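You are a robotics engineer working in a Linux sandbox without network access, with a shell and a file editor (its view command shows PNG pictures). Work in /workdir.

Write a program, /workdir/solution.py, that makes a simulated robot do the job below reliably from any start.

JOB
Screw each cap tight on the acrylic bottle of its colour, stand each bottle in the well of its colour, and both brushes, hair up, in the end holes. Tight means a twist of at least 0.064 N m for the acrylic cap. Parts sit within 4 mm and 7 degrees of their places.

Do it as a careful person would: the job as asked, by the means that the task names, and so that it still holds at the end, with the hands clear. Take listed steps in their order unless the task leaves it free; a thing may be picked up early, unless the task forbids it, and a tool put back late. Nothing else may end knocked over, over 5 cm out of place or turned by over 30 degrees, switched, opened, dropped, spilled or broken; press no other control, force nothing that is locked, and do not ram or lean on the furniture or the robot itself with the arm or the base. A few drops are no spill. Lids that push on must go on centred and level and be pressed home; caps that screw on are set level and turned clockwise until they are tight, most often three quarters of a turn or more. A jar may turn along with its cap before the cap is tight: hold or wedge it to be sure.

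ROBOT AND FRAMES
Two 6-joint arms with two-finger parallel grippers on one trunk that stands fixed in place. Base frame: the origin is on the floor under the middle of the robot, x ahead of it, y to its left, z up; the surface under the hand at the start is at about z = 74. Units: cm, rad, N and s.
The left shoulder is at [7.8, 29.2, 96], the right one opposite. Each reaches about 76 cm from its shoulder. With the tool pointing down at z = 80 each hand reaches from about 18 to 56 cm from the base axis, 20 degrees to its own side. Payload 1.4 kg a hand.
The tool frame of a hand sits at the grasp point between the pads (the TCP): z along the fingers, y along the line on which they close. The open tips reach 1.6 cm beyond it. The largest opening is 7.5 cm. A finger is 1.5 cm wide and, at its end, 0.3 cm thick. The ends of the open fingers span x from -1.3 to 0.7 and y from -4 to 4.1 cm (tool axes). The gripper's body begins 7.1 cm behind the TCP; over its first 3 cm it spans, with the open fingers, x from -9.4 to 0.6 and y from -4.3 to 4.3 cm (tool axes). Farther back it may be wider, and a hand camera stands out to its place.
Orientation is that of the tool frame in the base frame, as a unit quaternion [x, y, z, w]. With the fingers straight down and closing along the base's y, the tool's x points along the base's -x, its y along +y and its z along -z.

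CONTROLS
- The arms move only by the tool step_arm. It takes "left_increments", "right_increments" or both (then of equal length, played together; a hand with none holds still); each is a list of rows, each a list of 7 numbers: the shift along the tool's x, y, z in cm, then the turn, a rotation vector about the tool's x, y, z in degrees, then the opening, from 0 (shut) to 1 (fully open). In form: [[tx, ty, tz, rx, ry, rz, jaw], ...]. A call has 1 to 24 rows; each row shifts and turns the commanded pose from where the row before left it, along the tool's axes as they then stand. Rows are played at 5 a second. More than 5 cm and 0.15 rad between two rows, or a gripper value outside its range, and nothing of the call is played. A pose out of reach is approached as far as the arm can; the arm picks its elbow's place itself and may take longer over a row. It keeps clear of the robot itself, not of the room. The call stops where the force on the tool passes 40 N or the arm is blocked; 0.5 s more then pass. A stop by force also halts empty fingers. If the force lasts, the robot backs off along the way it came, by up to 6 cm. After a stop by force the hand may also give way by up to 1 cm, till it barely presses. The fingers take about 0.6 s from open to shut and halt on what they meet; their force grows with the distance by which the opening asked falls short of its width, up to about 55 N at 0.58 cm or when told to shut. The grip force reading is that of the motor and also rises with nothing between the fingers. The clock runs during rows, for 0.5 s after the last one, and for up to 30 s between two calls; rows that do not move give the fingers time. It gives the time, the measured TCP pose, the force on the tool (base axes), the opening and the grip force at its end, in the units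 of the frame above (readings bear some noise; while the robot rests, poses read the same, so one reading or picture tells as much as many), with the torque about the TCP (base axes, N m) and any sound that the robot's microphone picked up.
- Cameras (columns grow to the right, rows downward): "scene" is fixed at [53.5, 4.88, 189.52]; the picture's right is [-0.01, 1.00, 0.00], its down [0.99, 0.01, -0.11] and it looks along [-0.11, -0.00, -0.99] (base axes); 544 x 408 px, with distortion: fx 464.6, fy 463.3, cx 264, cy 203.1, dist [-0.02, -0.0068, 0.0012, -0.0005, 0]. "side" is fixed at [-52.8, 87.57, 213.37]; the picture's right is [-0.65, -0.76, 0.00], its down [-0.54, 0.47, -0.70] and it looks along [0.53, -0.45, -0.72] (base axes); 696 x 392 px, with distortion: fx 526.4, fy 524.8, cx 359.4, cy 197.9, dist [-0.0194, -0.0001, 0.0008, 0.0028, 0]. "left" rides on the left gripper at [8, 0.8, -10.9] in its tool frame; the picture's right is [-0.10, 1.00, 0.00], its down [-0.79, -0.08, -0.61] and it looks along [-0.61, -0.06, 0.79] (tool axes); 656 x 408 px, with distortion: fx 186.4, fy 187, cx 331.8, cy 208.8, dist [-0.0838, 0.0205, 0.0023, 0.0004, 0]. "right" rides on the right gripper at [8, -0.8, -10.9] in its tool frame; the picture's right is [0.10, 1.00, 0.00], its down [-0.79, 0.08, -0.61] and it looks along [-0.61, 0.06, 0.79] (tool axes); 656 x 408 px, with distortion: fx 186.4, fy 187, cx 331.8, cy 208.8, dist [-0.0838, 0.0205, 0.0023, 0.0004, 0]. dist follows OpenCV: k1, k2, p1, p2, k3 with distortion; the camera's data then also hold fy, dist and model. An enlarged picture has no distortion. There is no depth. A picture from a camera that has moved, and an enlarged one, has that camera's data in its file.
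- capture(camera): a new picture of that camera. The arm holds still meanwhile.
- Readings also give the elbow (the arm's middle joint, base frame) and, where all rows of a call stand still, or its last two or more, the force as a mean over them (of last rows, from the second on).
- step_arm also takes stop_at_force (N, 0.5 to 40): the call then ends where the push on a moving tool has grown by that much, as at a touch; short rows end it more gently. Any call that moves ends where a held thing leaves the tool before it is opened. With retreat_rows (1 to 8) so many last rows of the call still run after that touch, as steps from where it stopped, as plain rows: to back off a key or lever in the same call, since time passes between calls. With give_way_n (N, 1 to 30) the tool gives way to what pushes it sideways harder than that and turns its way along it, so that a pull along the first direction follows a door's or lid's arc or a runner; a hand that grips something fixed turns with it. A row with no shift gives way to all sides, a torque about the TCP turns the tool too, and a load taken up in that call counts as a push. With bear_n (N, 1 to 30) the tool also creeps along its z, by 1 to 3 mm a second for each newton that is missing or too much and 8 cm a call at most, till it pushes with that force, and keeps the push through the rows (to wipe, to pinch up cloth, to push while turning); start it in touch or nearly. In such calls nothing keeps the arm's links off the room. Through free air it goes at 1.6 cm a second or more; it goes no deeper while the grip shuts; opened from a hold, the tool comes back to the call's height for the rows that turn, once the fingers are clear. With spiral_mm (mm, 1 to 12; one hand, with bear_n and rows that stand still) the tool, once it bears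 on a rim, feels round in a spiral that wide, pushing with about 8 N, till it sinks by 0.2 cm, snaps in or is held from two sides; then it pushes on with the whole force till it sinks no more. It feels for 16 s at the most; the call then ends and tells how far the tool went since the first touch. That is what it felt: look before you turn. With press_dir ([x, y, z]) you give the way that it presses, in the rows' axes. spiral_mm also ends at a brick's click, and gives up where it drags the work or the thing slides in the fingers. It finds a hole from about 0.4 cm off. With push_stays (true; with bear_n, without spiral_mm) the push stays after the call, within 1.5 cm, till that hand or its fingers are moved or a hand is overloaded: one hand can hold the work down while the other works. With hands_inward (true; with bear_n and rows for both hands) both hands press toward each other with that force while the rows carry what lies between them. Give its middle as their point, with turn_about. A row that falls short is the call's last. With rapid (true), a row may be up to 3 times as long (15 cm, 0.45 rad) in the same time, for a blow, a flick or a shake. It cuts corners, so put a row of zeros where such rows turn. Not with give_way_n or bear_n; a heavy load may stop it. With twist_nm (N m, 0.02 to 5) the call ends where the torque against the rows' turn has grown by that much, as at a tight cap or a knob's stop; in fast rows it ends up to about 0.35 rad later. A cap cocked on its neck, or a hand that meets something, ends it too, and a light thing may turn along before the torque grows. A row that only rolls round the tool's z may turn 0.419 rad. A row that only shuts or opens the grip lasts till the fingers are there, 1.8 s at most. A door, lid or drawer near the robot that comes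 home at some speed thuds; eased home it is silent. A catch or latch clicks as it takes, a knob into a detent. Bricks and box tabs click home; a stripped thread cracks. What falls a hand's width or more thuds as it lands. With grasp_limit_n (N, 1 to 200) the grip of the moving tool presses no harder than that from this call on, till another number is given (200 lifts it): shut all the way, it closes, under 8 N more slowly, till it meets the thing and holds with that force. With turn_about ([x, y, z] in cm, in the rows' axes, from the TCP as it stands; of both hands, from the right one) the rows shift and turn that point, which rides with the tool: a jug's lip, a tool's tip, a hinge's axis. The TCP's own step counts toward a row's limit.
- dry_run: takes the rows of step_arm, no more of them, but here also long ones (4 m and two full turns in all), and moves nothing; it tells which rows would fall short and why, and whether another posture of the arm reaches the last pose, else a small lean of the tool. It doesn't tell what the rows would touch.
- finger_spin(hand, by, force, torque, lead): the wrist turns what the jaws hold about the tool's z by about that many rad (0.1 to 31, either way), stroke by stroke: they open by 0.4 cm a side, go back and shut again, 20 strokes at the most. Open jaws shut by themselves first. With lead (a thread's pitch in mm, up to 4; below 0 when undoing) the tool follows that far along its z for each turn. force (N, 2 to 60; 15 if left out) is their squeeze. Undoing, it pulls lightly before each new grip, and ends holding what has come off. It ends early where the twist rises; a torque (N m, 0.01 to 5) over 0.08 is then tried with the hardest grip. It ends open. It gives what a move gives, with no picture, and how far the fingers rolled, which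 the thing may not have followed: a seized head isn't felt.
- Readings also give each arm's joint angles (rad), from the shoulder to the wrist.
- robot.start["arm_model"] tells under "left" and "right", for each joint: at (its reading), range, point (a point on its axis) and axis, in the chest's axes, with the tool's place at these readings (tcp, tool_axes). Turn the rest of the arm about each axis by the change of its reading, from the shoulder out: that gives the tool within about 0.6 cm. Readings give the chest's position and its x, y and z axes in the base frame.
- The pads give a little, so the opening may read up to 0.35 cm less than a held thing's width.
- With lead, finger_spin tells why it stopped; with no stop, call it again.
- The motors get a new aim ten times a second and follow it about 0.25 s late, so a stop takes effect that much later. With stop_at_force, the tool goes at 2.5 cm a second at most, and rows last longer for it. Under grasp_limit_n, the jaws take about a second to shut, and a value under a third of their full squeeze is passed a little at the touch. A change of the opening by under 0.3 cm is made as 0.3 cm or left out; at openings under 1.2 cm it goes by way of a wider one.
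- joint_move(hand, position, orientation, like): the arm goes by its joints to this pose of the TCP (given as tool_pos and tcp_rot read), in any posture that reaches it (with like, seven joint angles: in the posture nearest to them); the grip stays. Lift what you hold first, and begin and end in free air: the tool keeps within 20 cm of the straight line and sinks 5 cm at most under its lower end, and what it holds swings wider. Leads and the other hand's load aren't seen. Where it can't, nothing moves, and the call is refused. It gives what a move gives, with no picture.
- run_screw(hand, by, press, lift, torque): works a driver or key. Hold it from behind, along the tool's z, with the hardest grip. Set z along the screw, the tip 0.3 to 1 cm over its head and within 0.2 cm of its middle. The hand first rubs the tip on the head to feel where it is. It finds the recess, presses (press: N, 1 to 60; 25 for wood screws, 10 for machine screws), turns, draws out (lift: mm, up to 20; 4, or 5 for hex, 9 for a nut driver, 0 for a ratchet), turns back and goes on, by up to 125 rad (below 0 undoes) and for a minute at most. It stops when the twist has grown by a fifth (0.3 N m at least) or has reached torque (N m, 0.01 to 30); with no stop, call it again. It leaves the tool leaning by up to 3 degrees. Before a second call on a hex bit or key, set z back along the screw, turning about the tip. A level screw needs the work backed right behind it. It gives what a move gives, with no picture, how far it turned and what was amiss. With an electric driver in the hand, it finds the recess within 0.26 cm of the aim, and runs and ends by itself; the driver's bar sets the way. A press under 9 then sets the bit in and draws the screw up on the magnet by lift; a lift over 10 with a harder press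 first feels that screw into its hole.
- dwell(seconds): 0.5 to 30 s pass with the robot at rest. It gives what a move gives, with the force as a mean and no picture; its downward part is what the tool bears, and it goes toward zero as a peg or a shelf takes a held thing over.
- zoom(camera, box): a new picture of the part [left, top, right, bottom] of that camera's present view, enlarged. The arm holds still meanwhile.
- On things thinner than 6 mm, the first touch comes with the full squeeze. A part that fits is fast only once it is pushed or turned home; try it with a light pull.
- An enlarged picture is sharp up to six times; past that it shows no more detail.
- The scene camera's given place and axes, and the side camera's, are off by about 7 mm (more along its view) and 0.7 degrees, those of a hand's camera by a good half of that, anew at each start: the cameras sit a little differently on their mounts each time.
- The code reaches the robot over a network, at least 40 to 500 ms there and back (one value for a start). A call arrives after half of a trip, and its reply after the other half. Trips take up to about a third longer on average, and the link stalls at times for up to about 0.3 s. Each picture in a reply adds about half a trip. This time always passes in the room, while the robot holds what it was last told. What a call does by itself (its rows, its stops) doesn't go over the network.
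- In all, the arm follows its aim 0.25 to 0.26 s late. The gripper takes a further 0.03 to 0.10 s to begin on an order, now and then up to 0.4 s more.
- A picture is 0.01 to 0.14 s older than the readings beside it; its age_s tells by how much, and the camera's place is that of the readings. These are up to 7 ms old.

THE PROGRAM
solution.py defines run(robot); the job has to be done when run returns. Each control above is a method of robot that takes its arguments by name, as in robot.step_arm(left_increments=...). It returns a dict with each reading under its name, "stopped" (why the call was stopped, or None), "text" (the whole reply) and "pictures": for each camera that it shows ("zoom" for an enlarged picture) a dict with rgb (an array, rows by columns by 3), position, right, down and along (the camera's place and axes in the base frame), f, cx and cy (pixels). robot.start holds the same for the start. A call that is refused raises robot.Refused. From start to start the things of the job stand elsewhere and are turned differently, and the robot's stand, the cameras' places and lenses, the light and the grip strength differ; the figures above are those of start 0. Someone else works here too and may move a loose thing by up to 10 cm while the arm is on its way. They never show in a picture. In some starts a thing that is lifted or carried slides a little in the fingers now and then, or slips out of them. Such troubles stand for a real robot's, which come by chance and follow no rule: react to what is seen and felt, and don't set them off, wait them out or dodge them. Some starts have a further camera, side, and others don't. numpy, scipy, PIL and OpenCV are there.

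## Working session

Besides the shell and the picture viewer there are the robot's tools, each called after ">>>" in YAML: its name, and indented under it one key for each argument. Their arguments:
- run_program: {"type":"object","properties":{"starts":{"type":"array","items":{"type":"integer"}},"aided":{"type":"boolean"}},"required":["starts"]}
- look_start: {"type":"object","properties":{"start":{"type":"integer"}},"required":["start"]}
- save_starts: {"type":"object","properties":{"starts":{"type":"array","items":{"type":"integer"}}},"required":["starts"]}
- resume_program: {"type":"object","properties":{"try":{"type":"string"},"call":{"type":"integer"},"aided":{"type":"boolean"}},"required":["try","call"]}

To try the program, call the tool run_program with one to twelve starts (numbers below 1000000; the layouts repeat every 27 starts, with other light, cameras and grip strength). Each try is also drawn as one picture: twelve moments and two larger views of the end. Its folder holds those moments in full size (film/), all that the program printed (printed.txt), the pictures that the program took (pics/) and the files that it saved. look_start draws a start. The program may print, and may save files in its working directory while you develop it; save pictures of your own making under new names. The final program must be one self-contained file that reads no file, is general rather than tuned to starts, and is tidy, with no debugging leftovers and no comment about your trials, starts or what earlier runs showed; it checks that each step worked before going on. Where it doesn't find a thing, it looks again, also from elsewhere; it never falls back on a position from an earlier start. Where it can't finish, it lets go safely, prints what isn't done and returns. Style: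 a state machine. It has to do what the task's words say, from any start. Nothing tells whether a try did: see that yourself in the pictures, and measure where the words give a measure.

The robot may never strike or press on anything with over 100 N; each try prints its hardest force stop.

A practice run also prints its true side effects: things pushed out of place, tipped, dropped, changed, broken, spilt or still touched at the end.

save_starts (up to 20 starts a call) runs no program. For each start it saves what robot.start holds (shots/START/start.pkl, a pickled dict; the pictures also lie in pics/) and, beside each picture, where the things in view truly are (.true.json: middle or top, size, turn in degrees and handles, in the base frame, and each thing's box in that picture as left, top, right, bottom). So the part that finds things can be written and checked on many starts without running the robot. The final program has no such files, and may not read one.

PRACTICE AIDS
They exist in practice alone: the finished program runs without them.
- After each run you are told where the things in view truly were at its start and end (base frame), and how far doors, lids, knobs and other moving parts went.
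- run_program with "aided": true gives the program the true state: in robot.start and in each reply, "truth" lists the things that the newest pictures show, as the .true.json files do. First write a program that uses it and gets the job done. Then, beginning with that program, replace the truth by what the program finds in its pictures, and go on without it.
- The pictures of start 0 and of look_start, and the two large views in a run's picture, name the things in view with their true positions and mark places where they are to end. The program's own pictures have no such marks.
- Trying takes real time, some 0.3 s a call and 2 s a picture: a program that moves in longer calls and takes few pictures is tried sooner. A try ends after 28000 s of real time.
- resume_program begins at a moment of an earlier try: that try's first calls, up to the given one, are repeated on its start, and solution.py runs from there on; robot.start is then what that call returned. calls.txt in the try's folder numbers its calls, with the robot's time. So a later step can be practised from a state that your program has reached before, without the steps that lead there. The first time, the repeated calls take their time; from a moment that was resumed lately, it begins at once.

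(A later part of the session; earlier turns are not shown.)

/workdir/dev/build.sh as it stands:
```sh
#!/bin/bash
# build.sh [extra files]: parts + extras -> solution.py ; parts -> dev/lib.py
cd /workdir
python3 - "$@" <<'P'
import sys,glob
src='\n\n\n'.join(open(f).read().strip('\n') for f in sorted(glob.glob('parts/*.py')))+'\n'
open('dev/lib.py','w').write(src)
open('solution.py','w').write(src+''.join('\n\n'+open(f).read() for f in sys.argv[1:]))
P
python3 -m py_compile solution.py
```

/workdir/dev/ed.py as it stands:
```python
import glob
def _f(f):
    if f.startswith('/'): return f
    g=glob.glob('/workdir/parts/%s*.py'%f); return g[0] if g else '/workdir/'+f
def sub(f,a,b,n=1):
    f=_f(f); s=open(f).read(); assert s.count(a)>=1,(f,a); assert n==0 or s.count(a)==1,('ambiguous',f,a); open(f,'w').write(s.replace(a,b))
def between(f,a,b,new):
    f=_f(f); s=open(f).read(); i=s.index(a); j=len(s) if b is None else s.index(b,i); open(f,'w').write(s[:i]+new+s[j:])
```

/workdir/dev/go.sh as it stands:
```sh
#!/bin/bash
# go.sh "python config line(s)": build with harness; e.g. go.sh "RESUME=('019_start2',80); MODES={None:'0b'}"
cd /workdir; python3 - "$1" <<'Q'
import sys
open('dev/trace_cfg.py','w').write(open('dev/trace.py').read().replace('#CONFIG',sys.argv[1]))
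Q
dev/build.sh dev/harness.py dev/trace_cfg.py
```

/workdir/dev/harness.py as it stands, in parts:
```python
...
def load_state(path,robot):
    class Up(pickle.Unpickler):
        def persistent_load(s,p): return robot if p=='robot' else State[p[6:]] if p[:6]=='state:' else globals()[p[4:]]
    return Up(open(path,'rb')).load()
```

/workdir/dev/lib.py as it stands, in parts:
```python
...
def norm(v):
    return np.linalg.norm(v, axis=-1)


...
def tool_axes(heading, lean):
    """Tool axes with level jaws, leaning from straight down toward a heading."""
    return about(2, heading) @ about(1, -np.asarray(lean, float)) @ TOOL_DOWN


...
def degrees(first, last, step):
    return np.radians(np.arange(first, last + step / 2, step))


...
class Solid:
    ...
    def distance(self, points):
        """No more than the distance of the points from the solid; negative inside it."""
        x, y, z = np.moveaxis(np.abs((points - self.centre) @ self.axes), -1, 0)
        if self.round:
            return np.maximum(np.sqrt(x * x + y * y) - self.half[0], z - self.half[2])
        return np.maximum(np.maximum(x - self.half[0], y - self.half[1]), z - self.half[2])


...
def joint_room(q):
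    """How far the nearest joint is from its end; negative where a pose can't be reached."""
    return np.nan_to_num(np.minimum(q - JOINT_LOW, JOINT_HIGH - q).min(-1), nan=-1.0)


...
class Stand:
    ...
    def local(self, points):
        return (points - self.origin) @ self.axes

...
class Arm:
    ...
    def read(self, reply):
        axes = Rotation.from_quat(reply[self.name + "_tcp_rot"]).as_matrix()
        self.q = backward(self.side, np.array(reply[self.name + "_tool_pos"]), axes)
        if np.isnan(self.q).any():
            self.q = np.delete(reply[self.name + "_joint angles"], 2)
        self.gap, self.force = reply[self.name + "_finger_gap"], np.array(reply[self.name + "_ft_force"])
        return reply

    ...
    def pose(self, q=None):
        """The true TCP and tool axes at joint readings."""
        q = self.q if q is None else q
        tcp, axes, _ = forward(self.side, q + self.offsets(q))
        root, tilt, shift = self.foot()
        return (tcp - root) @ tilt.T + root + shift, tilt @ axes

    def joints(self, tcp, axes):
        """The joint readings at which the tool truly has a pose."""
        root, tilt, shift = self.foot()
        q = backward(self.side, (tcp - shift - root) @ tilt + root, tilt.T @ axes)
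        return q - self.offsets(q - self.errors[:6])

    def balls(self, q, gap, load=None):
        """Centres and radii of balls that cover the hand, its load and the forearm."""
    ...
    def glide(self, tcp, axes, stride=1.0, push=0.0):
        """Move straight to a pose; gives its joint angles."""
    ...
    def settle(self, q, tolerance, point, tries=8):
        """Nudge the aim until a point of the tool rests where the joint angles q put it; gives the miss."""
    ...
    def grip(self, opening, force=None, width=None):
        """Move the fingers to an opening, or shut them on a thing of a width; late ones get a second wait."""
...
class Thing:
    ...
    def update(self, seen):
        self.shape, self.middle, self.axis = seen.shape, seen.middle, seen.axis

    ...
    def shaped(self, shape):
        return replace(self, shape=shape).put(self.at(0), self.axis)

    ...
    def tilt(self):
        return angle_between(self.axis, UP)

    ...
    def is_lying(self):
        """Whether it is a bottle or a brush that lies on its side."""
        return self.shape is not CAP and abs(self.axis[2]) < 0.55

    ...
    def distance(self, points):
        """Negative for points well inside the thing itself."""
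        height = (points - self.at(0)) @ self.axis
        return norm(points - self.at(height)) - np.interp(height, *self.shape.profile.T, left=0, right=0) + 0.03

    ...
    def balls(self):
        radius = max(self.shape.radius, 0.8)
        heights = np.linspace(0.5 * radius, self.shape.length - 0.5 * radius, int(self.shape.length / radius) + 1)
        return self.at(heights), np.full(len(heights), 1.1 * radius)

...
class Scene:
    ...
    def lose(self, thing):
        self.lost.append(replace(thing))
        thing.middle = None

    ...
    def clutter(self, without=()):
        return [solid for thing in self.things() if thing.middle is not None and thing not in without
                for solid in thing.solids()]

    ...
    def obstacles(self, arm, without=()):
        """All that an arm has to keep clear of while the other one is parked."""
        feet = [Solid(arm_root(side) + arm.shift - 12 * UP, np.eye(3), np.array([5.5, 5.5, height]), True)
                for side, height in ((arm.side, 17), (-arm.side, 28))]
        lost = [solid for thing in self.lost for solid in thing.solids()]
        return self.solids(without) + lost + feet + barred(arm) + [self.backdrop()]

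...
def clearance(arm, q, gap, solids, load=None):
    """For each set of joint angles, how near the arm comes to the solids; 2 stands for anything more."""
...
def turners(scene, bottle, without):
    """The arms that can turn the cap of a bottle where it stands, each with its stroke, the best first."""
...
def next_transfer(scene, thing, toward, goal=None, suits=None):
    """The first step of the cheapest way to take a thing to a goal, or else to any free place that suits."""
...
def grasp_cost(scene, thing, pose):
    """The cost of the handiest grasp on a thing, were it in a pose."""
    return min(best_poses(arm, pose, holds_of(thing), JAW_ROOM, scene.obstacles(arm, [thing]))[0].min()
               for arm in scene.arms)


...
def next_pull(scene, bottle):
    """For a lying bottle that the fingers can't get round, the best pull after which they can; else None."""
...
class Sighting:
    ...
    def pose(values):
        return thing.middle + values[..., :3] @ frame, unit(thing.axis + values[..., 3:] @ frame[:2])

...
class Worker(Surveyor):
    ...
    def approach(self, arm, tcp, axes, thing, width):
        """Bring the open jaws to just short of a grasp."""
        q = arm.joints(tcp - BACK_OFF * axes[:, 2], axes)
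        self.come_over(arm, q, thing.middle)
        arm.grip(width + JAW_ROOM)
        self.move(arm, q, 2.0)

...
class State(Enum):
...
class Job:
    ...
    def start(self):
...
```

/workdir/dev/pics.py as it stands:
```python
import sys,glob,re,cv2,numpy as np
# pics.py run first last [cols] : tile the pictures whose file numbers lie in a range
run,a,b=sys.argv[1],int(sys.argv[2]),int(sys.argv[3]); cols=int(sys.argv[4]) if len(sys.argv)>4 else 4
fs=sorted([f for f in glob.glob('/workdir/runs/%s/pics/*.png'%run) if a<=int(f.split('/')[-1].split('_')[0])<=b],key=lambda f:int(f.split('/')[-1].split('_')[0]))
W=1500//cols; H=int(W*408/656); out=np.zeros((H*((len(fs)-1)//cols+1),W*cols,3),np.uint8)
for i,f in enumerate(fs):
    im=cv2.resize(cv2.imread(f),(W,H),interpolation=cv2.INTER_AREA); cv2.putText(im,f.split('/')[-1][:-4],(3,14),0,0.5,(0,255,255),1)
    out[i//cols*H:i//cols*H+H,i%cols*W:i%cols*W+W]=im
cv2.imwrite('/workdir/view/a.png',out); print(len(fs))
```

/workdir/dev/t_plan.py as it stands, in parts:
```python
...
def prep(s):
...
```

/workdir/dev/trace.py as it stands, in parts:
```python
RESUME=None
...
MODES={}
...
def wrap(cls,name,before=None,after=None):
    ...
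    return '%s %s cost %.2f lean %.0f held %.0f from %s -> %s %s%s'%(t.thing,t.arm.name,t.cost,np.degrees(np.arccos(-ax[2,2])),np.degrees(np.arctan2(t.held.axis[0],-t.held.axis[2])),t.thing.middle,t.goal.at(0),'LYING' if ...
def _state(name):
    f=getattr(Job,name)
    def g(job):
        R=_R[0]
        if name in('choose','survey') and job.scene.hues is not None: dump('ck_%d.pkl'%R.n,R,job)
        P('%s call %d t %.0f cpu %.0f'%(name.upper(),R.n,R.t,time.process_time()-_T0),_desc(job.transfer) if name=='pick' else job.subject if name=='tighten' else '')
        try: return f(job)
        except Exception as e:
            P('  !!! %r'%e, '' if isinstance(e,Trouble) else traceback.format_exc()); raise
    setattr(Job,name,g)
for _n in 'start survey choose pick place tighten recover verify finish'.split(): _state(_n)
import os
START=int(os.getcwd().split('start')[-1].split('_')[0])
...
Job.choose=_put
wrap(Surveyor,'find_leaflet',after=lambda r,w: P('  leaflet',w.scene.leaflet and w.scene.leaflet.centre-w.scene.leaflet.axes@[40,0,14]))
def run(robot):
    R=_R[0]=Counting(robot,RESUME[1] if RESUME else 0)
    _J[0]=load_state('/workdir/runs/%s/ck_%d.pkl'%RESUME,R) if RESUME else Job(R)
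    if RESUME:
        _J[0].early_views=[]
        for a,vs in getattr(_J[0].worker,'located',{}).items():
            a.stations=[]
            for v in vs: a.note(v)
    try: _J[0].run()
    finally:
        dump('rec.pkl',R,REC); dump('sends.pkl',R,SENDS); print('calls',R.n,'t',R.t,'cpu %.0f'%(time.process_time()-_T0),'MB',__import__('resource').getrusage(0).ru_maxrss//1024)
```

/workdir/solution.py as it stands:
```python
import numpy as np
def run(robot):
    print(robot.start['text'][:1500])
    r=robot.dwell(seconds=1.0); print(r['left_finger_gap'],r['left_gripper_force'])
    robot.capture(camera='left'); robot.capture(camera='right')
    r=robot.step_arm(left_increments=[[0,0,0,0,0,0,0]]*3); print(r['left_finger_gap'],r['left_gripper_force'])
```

```bash
cd /workdir && cp runs/039_start493/solution.py solution.py && sed -n 70,165p runs/039_start490/calls.txt | awk '{printf "%s %s %s | ", $1,$2,$4}'; echo; ls runs/040_start490 runs/040_start490/pics; python3 dev/pics.py 039_start490 70 175 5
```

```text
70 140.3 zoom | 71 145.2 step_arm | 72 146.3 joint_move | 73 151.0 step_arm | 74 151.1 zoom | 75 153.8 step_arm | 76 154.0 zoom | 77 156.7 step_arm | 78 156.8 zoom | 79 159.5 step_arm | 80 159.7 zoom | 81 162.6 step_arm | 82 162.8 zoom | 83 165.0 step_arm | 84 165.2 zoom | 85 181.1 step_arm | 86 181.3 zoom | 87 182.8 step_arm | 88 184.8 step_arm | 89 185.0 zoom | 90 187.0 step_arm | 91 188.3 step_arm | 92 189.6 step_arm | 93 190.9 step_arm | 94 196.2 step_arm | 95 196.3 zoom | 96 196.9 zoom | 97 199.4 step_arm | 98 199.5 zoom | 99 199.8 zoom | 100 202.6 step_arm | 101 204.1 step_arm | 102 205.3 step_arm | 103 207.3 step_arm | 104 207.5 zoom | 105 210.5 step_arm | 106 210.7 zoom | 107 212.3 step_arm | 108 214.2 step_arm | 109 214.4 zoom | 110 216.6 step_arm | 111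 217.9 step_arm | 112 219.2 step_arm | 113 222.7 step_arm | 114 222.8 zoom | 115 223.2 zoom | 116 224.8 step_arm | 117 225.0 zoom | 118 225.2 zoom | 119 226.9 step_arm | 120 228.3 step_arm | 121 228.4 zoom | 122 228.7 zoom | 123 231.4 step_arm | 124 232.7 step_arm | 125 233.9 step_arm | 126 235.2 step_arm | 127 236.5 step_arm | 128 237.8 step_arm | 129 239.0 step_arm | 130 240.5 step_arm | 131 241.8 step_arm | 132 243.2 step_arm | 133 244.5 step_arm | 134 246.0 step_arm | 135 247.3 step_arm | 136 248.7 step_arm | 137 250.0 step_arm | 138 251.3 step_arm | 139 252.6 step_arm | 140 254.0 step_arm | 141 255.3 step_arm | 142 256.8 step_arm | 143 258.3 step_arm | 144 258.4 zoom | 145 258.7 zoom | 146 260.7 step_arm | 147 262.2 step_arm | 148 263.5 step_arm | 149 265.3 step_arm | 150 265.5 zoom | 151 271.2 step_arm | 152 271.4 zoom | 153 273.1 step_arm | 154 274.6 step_arm | 155 274.8 zoom | 156 277.2 step_arm | 157 278.4 step_arm | 158 279.7 step_arm | 159 281.4 step_arm | 160 286.1 step_arm | 161 286.2 zoom | 162 286.6 zoom | 163 289.5 step_arm | 164 290.4 joint_move | 165 291.4 joint_move | 
runs/040_start490:
calls.txt
film
film.png
pics
printed.txt
solution.py

runs/040_start490/pics:
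196_left.json
196_left.png
197_right.json
197_right.png
35
```

View /workdir/runs/040_start490/film.png

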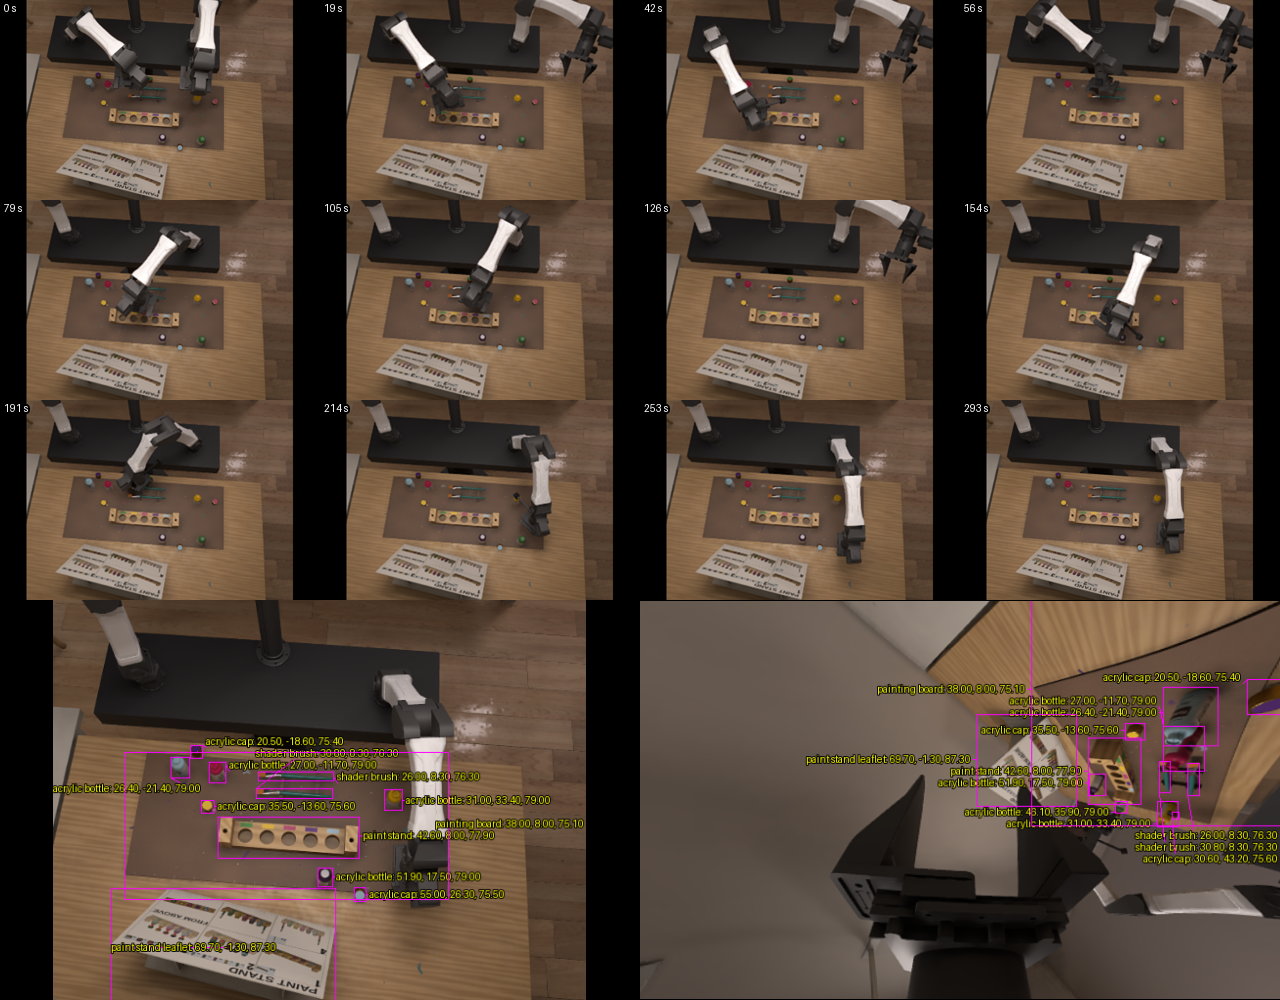

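View /workdir/view/a.png

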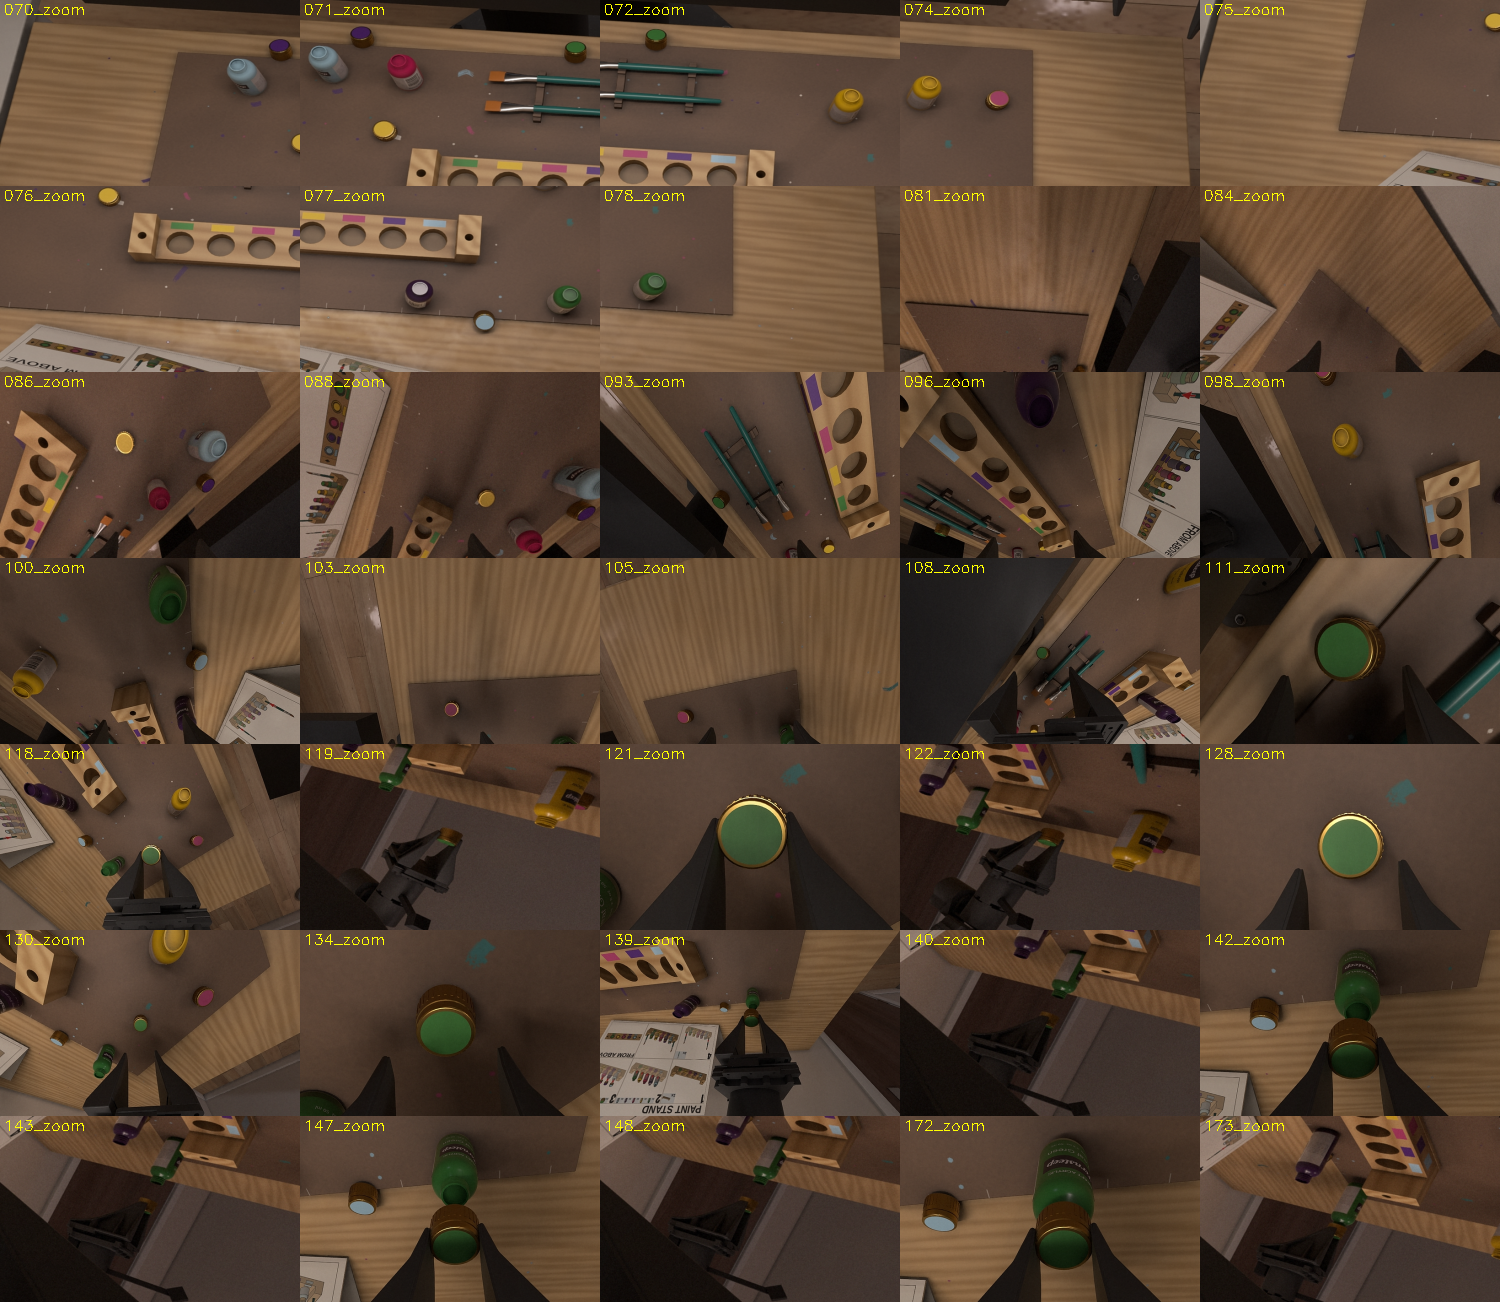

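```bash
cd /workdir && python3 - <<'P'
import sys; sys.path.insert(0,'dev')
from ed import *
sub('dev/trace.py',"PUT=()\n","PUT=()\nLAY={}\nFRESH=None\n")
sub('dev/trace.py',"'start survey choose pick place","'start survey choose pull pick place")
sub('dev/trace.py',"job.subject if name=='tighten' else '')","job.subject if name=='tighten' else _pdesc(job.pulling) if name=='pull' else '')")
sub('dev/trace.py',"def _state(name):","""def _pdesc(p):
    tcp,ax=p.arm.pose(p.hook); b=p.thing; tip=min([tcp+ax@[0,s*(p.width+JAW_ROOM)/2,1.6] for s in(-1,1)],key=lambda t:t@p.shift); st=_J[0].scene.stand
    return '%s %s cost %.2f pull %.1f h %.1f tipz %.2f toolz %s at %s axis %s'%(b,p.arm.name,p.cost,norm(p.shift),(tip-b.at(0))@b.axis,tip[2]-BOARD_Z,ax[:,2],st.local(b.middle),b.axis@st.axes)
def _state(name):""")
sub('dev/trace.py',"wrap(Surveyor,'find_leaflet'","""_choose2=Job.choose; _lay={}
def _poke(job,b,way):
    w,sc=job.worker,job.scene; gap=abs(sc.stand.local(b.at(4.2))[0])-3.2-1.75
    tip=b.at(4.2)-2.6*way+0.1*UP; opts=[]
    for arm in sc.arms:
        for turn in (0,np.pi):
            for lean in degrees(-45,45,15):
                ax=tool_axes(np.arctan2(*np.cross(way,UP)[1::-1])+turn,lean); tcp=tip-1.6*ax[:,2]; end=tcp+(0.55+gap+0.15)*way
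                q=arm.joints(np.array([tcp-BACK_OFF*ax[:,2],tcp,end,end-0.6*way-BACK_OFF*ax[:,2]]),ax)
                if joint_room(q).min()>0.08 and clearance(arm,q,0.0,sc.obstacles(arm,[b])).min()>0.1: opts.append((abs(lean)-joint_room(q).min(),len(opts),arm,tcp,end,ax))
    _,_,arm,tcp,end,ax=min(opts)
    w.approach(arm,tcp,ax,b,-JAW_ROOM+0.0); arm.settle(arm.glide(tcp,ax,0.8),0.1,TCP); sc.lose(b)
    for p in (end,end-0.6*way,end-0.6*way-BACK_OFF*ax[:,2]): arm.glide(p,ax,0.5)
    arm.grip(4); P('POKED gap %.2f'%gap)
def _laying(job):
    sc=job.scene
    if START not in LAY or _lay.get('done'): return _choose2(job)
    kind,side=LAY[START]; rng=np.random.default_rng(START); st=sc.stand
    if 'b' not in _lay:
        b=_lay['b']=min([b for b in sc.bottles if b.tilt()<.1],key=lambda b:norm(b.middle-sc.caps[b.paint].middle)*(kind=='capped')+100*(not turners(sc,b,[b]))+50*(b.middle[1]*sc.caps[b.paint].middle[1]<0)*(kind=='capped')+.3*norm(b.middle-st.origin))
        MODES[START]=str(b.paint); P('LAY',b,kind,side)
    b=_lay['b']
    if kind=='capped' and (b.shape is not CAPPED or b.capping): return _choose2(job)
    if 'goal' not in _lay:
        for k in range(40):
            g=replace(b,middle=st.at([side*(4.95+1.9),np.sign(st.local(b.middle)[1])*rng.uniform(0,13),1.75]),axis=st.axes[:,1]*rng.choice([-1,1]))
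            if min(s.distance(g.balls()[0]).min() for s in sc.clutter([b])+sc.rests)>3.0 and np.isfinite(grasp_cost(sc,b,g)) and next_transfer(sc,b,g.middle,g): _lay['goal']=g; P('GOAL',st.local(g.middle),g.axis); break
    g=_lay['goal']
    if b.middle is not None and b.is_lying() and norm(b.middle-g.middle)<1.5:
        _lay['done']=True; _poke(job,b,-side*st.axes[:,0]); b.failures+=1; job.searches=0; return State.SURVEY
    job.transfer=next_transfer(sc,b,g.middle,g); job.subject,job.origin=b,replace(b)
    return State.PICK
Job.choose=_laying
def _enough(job):
    if _lay.get('done') and _lay['b'].middle is not None and _lay['b'].tilt()<0.1: P('UPRIGHT AGAIN'); return State.FINISH
    return _laying(job)
Job.choose=_enough
wrap(Surveyor,'find_leaflet'""")
sub('dev/trace.py',"    _J[0]=load_state(","""    if FRESH:
        R.start=dict(R.dwell(seconds=0.5)); R.start['pictures']={n:R.capture(camera=n)['pictures'][n] for n in('scene','left','right')}
    _J[0]=load_state(""")
sub('dev/trace.py',"    if RESUME:\n        _J[0].early","""    if FRESH:
        for b in _J[0].scene.bottles: b.shape=CAPPED
        _J[0].scene.bottles[4].failures=1
    if RESUME:
        _J[0].early""")
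P
cat > /tmp/t_lay.py <<'P'
import sys; sys.path.insert(0,'/workdir/dev')
from t_plan import *
for s in range(27):
    sc=prep(s); print(s,sc.stand.origin[:2],round(np.degrees(sc.stand.yaw)),sc.stand.local(sc.brushes[1].middle)[:2])
P
python3 /tmp/t_lay.py
```

```text
0 [47.6  3. ] 0 [-11.8   0.3]
1 [47.6  3. ] 0 [-11.8   0.3]
2 [47.6  3. ] 0 [-11.8   0.3]
3 [52.6  3. ] 0 [-11.8   0.3]
4 [42.6  8. ] 0 [-11.8   0.3]
5 [47.6 -7. ] 0 [-11.8   0.3]
6 [37.6  8. ] 0 [-11.8   0.3]
7 [47.6 -2. ] 0 [-11.8   0.3]
8 [52.6  8. ] 0 [-11.8   0.3]
9 [42.6  8. ] 0 [-11.8   0.3]
10 [47.6  8. ] 0 [-11.8   0.3]
11 [57.6 -2. ] 0 [-11.8   0.3]
12 [57.6  3. ] 0 [-11.8   0.3]
13 [52.6 -2. ] 0 [-11.8   0.3]
14 [52.6 -7. ] 0 [-11.8   0.3]
15 [47.6 -7. ] 0 [-11.8   0.3]
16 [52.6 -7. ] 0 [-11.8   0.3]
17 [47.6 -2. ] 0 [-11.8   0.3]
18 [52.6 -7. ] 0 [-11.8   0.3]
19 [52.6  3. ] 0 [-11.8   0.3]
20 [52.6 -2. ] 0 [-11.8   0.3]
21 [42.6 -2. ] 0 [-11.8   0.3]
22 [47.6 -2. ] 0 [-11.8   0.3]
23 [ 42.6 -12. ] 0 [-11.8   0.3]
24 [42.6 -2. ] 0 [-11.8   0.3]
25 [42.6  3. ] 0 [-11.8   0.3]
26 [ 46.4 -13.9] -45 [-11.88   0.28]
```

```bash
cd /workdir && cat > /tmp/t_lay2.py <<'P'
import sys; sys.path.insert(0,'/workdir/dev')
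from t_plan import *
LAY=eval(sys.argv[1])
for START,(kind,side) in LAY.items():
    sc=prep(START%27); st=sc.stand; rng=np.random.default_rng(START)
    b=min([b for b in sc.bottles if b.tilt()<.1],key=lambda b:norm(b.middle-sc.caps[b.paint].middle)*(kind=='capped')+100*(not turners(sc,b,[b]))+50*(b.middle[1]*sc.caps[b.paint].middle[1]<0)*(kind=='capped')+.3*norm(b.middle-st.origin))
    if kind=='capped': b.update(b.shaped(CAPPED))
    G=None
    for k in range(40):
        g=replace(b,middle=st.at([side*(4.95+1.9),np.sign(st.local(b.middle)[1])*rng.uniform(0,13),1.75]),axis=st.axes[:,1]*rng.choice([-1,1]))
        if min(s.distance(g.balls()[0]).min() for s in sc.clutter([b])+sc.rests)>3.0 and np.isfinite(grasp_cost(sc,b,g)):
            t=next_transfer(sc,b,g.middle,g)
            if t: G=g; break
    if G is None: print(START,'no goal'); continue
    b.update(G); way=-side*st.axes[:,0]; gap=1.9
    tip=b.at(4.2)-2.6*way+0.1*UP; opts=[]
    for arm in sc.arms:
        for turn in (0,np.pi):
            for lean in degrees(-45,45,15):
                ax=tool_axes(np.arctan2(*np.cross(way,UP)[1::-1])+turn,lean); tcp=tip-1.6*ax[:,2]; end=tcp+(0.55+gap+0.15)*way
                q=arm.joints(np.array([tcp-BACK_OFF*ax[:,2],tcp,end,end-0.6*way-BACK_OFF*ax[:,2]]),ax)
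                if joint_room(q).min()>0.08 and clearance(arm,q,0.0,sc.obstacles(arm,[b])).min()>0.1: opts.append(1)
    b.middle=b.middle+1.88*way; p=next_pull(sc,b)
    print(START,kind,side,'k',k,'direct',t.goal is G,'pokes',len(opts),st.local(b.middle),b.axis,'pull',p and round(p.cost,2),flush=True)
P
timeout 500 python3 /tmp/t_lay2.py "{514:('capped',-1),515:('capped',-1),517:('capped',1),518:('capped',-1),520:('capped',-1),522:('capped',-1),524:('capped',-1),526:('open',-1),528:('open',-1),530:('open',-1),532:('capped',-1),536:('open',1),537:('capped',1),538:('open',-1),539:('capped',-1),521:('open',-1)}"
```

```text
514 no goal
515 no goal
517 capped 1 k 6 direct False pokes 3 [4.97 0.15 1.75] [ 0. -1. -0.] pull 2.03
518 capped -1 k 4 direct True pokes 10 [ -4.97 -11.38   1.75] [-0.  1.  0.] pull 1.42
520 capped -1 k 6 direct True pokes 9 [ -4.97 -11.32   1.75] [ 0. -1. -0.] pull 1.2
522 capped -1 k 21 direct False pokes 8 [ -4.97 -10.63   1.75] [-0.  1.  0.] pull 1.41
524 no goal
526 no goal
528 open -1 k 0 direct False pokes 9 [ -4.97 -11.46   1.75] [ 0. -1. -0.] pull 0.97
530 open -1 k 1 direct False pokes 10 [ -4.97 -11.91   1.75] [ 0. -1. -0.] pull 1.39
532 no goal
536 open 1 k 0 direct False pokes 6 [4.97 2.66 1.75] [ 0. -1. -0.] pull 0.58
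537 capped 1 k 0 direct True pokes 2 [4.97 4.64 1.75] [-0.  1.  0.] pull 1.89
538 no goal
539 capped -1 k 4 direct True pokes 4 [ -4.97 -12.51   1.75] [0.71 0.71 0.  ] pull 1.4
521 open -1 k 0 direct False pokes 6 [ -4.97 -10.27   1.75] [-0.  1.  0.] pull 1.42
```

```bash
cd /workdir && python3 - <<'P'
import sys; sys.path.insert(0,'dev')
from ed import *
sub('dev/trace.py',"""def _poke(job,b,way):
    w,sc=job.worker,job.scene; gap=""","""def _pokes(sc,b,way,me):
    gap=""")
sub('dev/trace.py',"sc.obstacles(arm,[b])).min()>0.1: opts","sc.obstacles(arm,[me])).min()>0.1: opts")
sub('dev/trace.py',"    _,_,arm,tcp,end,ax=min(opts)\n","    return opts\ndef _poke(job,b,way):\n    w,sc=job.worker,job.scene; _,_,arm,tcp,end,ax=min(_pokes(sc,b,way,b))\n")
sub('dev/trace.py',"P('POKED gap %.2f'%gap)","P('POKED')")
sub('dev/trace.py',"np.sign(st.local(b.middle)[1])*rng.uniform(0,13)","np.sign(st.local(b.middle)[1])*rng.uniform(0 if k<20 else -13,14)")
sub('dev/trace.py',">3.0 and np.isfinite(grasp_cost(sc,b,g))",">2.4 and len(_pokes(sc,g,-side*st.axes[:,0],b))>2 and np.isfinite(grasp_cost(sc,b,g))")
sub('dev/trace.py',"for k in range(40):\n            g=","for k in range(80):\n            g=")
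s=open('dev/trace.py').read(); i=s.index('def _pokes'); j=s.index('def _poke(job')
t=open('/tmp/t_lay2.py').read()
t=t.replace("LAY=eval",s[i:j]+"LAY=eval").replace("rng.uniform(0,13)","rng.uniform(0 if k<20 else -13,14)").replace(">3.0 and",">2.4 and len(_pokes(sc,g,-side*st.axes[:,0],b))>2 and").replace('range(40)','range(80)')
open('/tmp/t_lay2.py','w').write(t)
P
timeout 500 python3 /tmp/t_lay2.py "{514:('capped',-1),515:('capped',-1),517:('capped',1),518:('capped',-1),520:('capped',-1),522:('capped',-1),524:('capped',-1),526:('open',-1),528:('open',-1),530:('open',-1),532:('capped',-1),536:('open',1),537:('capped',1),538:('open',-1),539:('capped',-1),521:('open',-1)}"
```

```text
514 capped -1 k 0 direct False pokes 9 [-4.97  9.48  1.75] [ 0. -1. -0.] pull 1.97
515 capped -1 k 0 direct True pokes 8 [-4.97  9.23  1.75] [-0.  1.  0.] pull 1.14
517 capped 1 k 2 direct False pokes 3 [4.97 2.05 1.75] [-0.  1.  0.] pull 1.86
518 capped -1 k 0 direct True pokes 4 [-4.97 -3.02  1.75] [-0.  1.  0.] pull 1.3
520 capped -1 k 0 direct True pokes 8 [-4.97 -3.87  1.75] [-0.  1.  0.] pull 1.3
522 capped -1 k 0 direct True pokes 8 [-4.97 -0.17  1.75] [ 0. -1. -0.] pull 1.96
524 capped -1 k 4 direct False pokes 6 [-4.97 10.8   1.75] [ 0. -1. -0.] pull 1.73
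526 open -1 k 0 direct False pokes 4 [-4.97  4.75  1.75] [ 0. -1. -0.] pull 1.71
528 open -1 k 0 direct False pokes 10 [ -4.97 -12.34   1.75] [ 0. -1. -0.] pull 1.07
530 open -1 k 0 direct False pokes 9 [-4.97 -8.78  1.75] [-0.  1.  0.] pull 0.91
532 capped -1 k 0 direct True pokes 7 [-4.97  2.31  1.75] [-0.  1.  0.] pull 2.8
536 open 1 k 0 direct False pokes 6 [4.97 2.87 1.75] [ 0. -1. -0.] pull 0.58
537 capped 1 k 2 direct False pokes 3 [4.97 7.26 1.75] [ 0. -1. -0.] pull 1.81
538 open -1 k 2 direct False pokes 9 [-4.97 -0.05  1.75] [-0.  1.  0.] pull 0.5
539 capped -1 k 0 direct False pokes 4 [-4.97 -0.26  1.75] [0.71 0.71 0.  ] pull 1.26
521 open -1 k 0 direct False pokes 6 [ -4.97 -11.06   1.75] [-0.  1.  0.] pull 1.45
```

```bash
cd /workdir && dev/go.sh "LAY={514:('capped',-1),515:('capped',-1),517:('capped',1),518:('capped',-1),522:('capped',-1),524:('capped',-1),526:('open',-1),530:('open',-1),532:('capped',-1),536:('open',1),538:('open',-1),539:('capped',-1)}"
```

```text
(no output)
```

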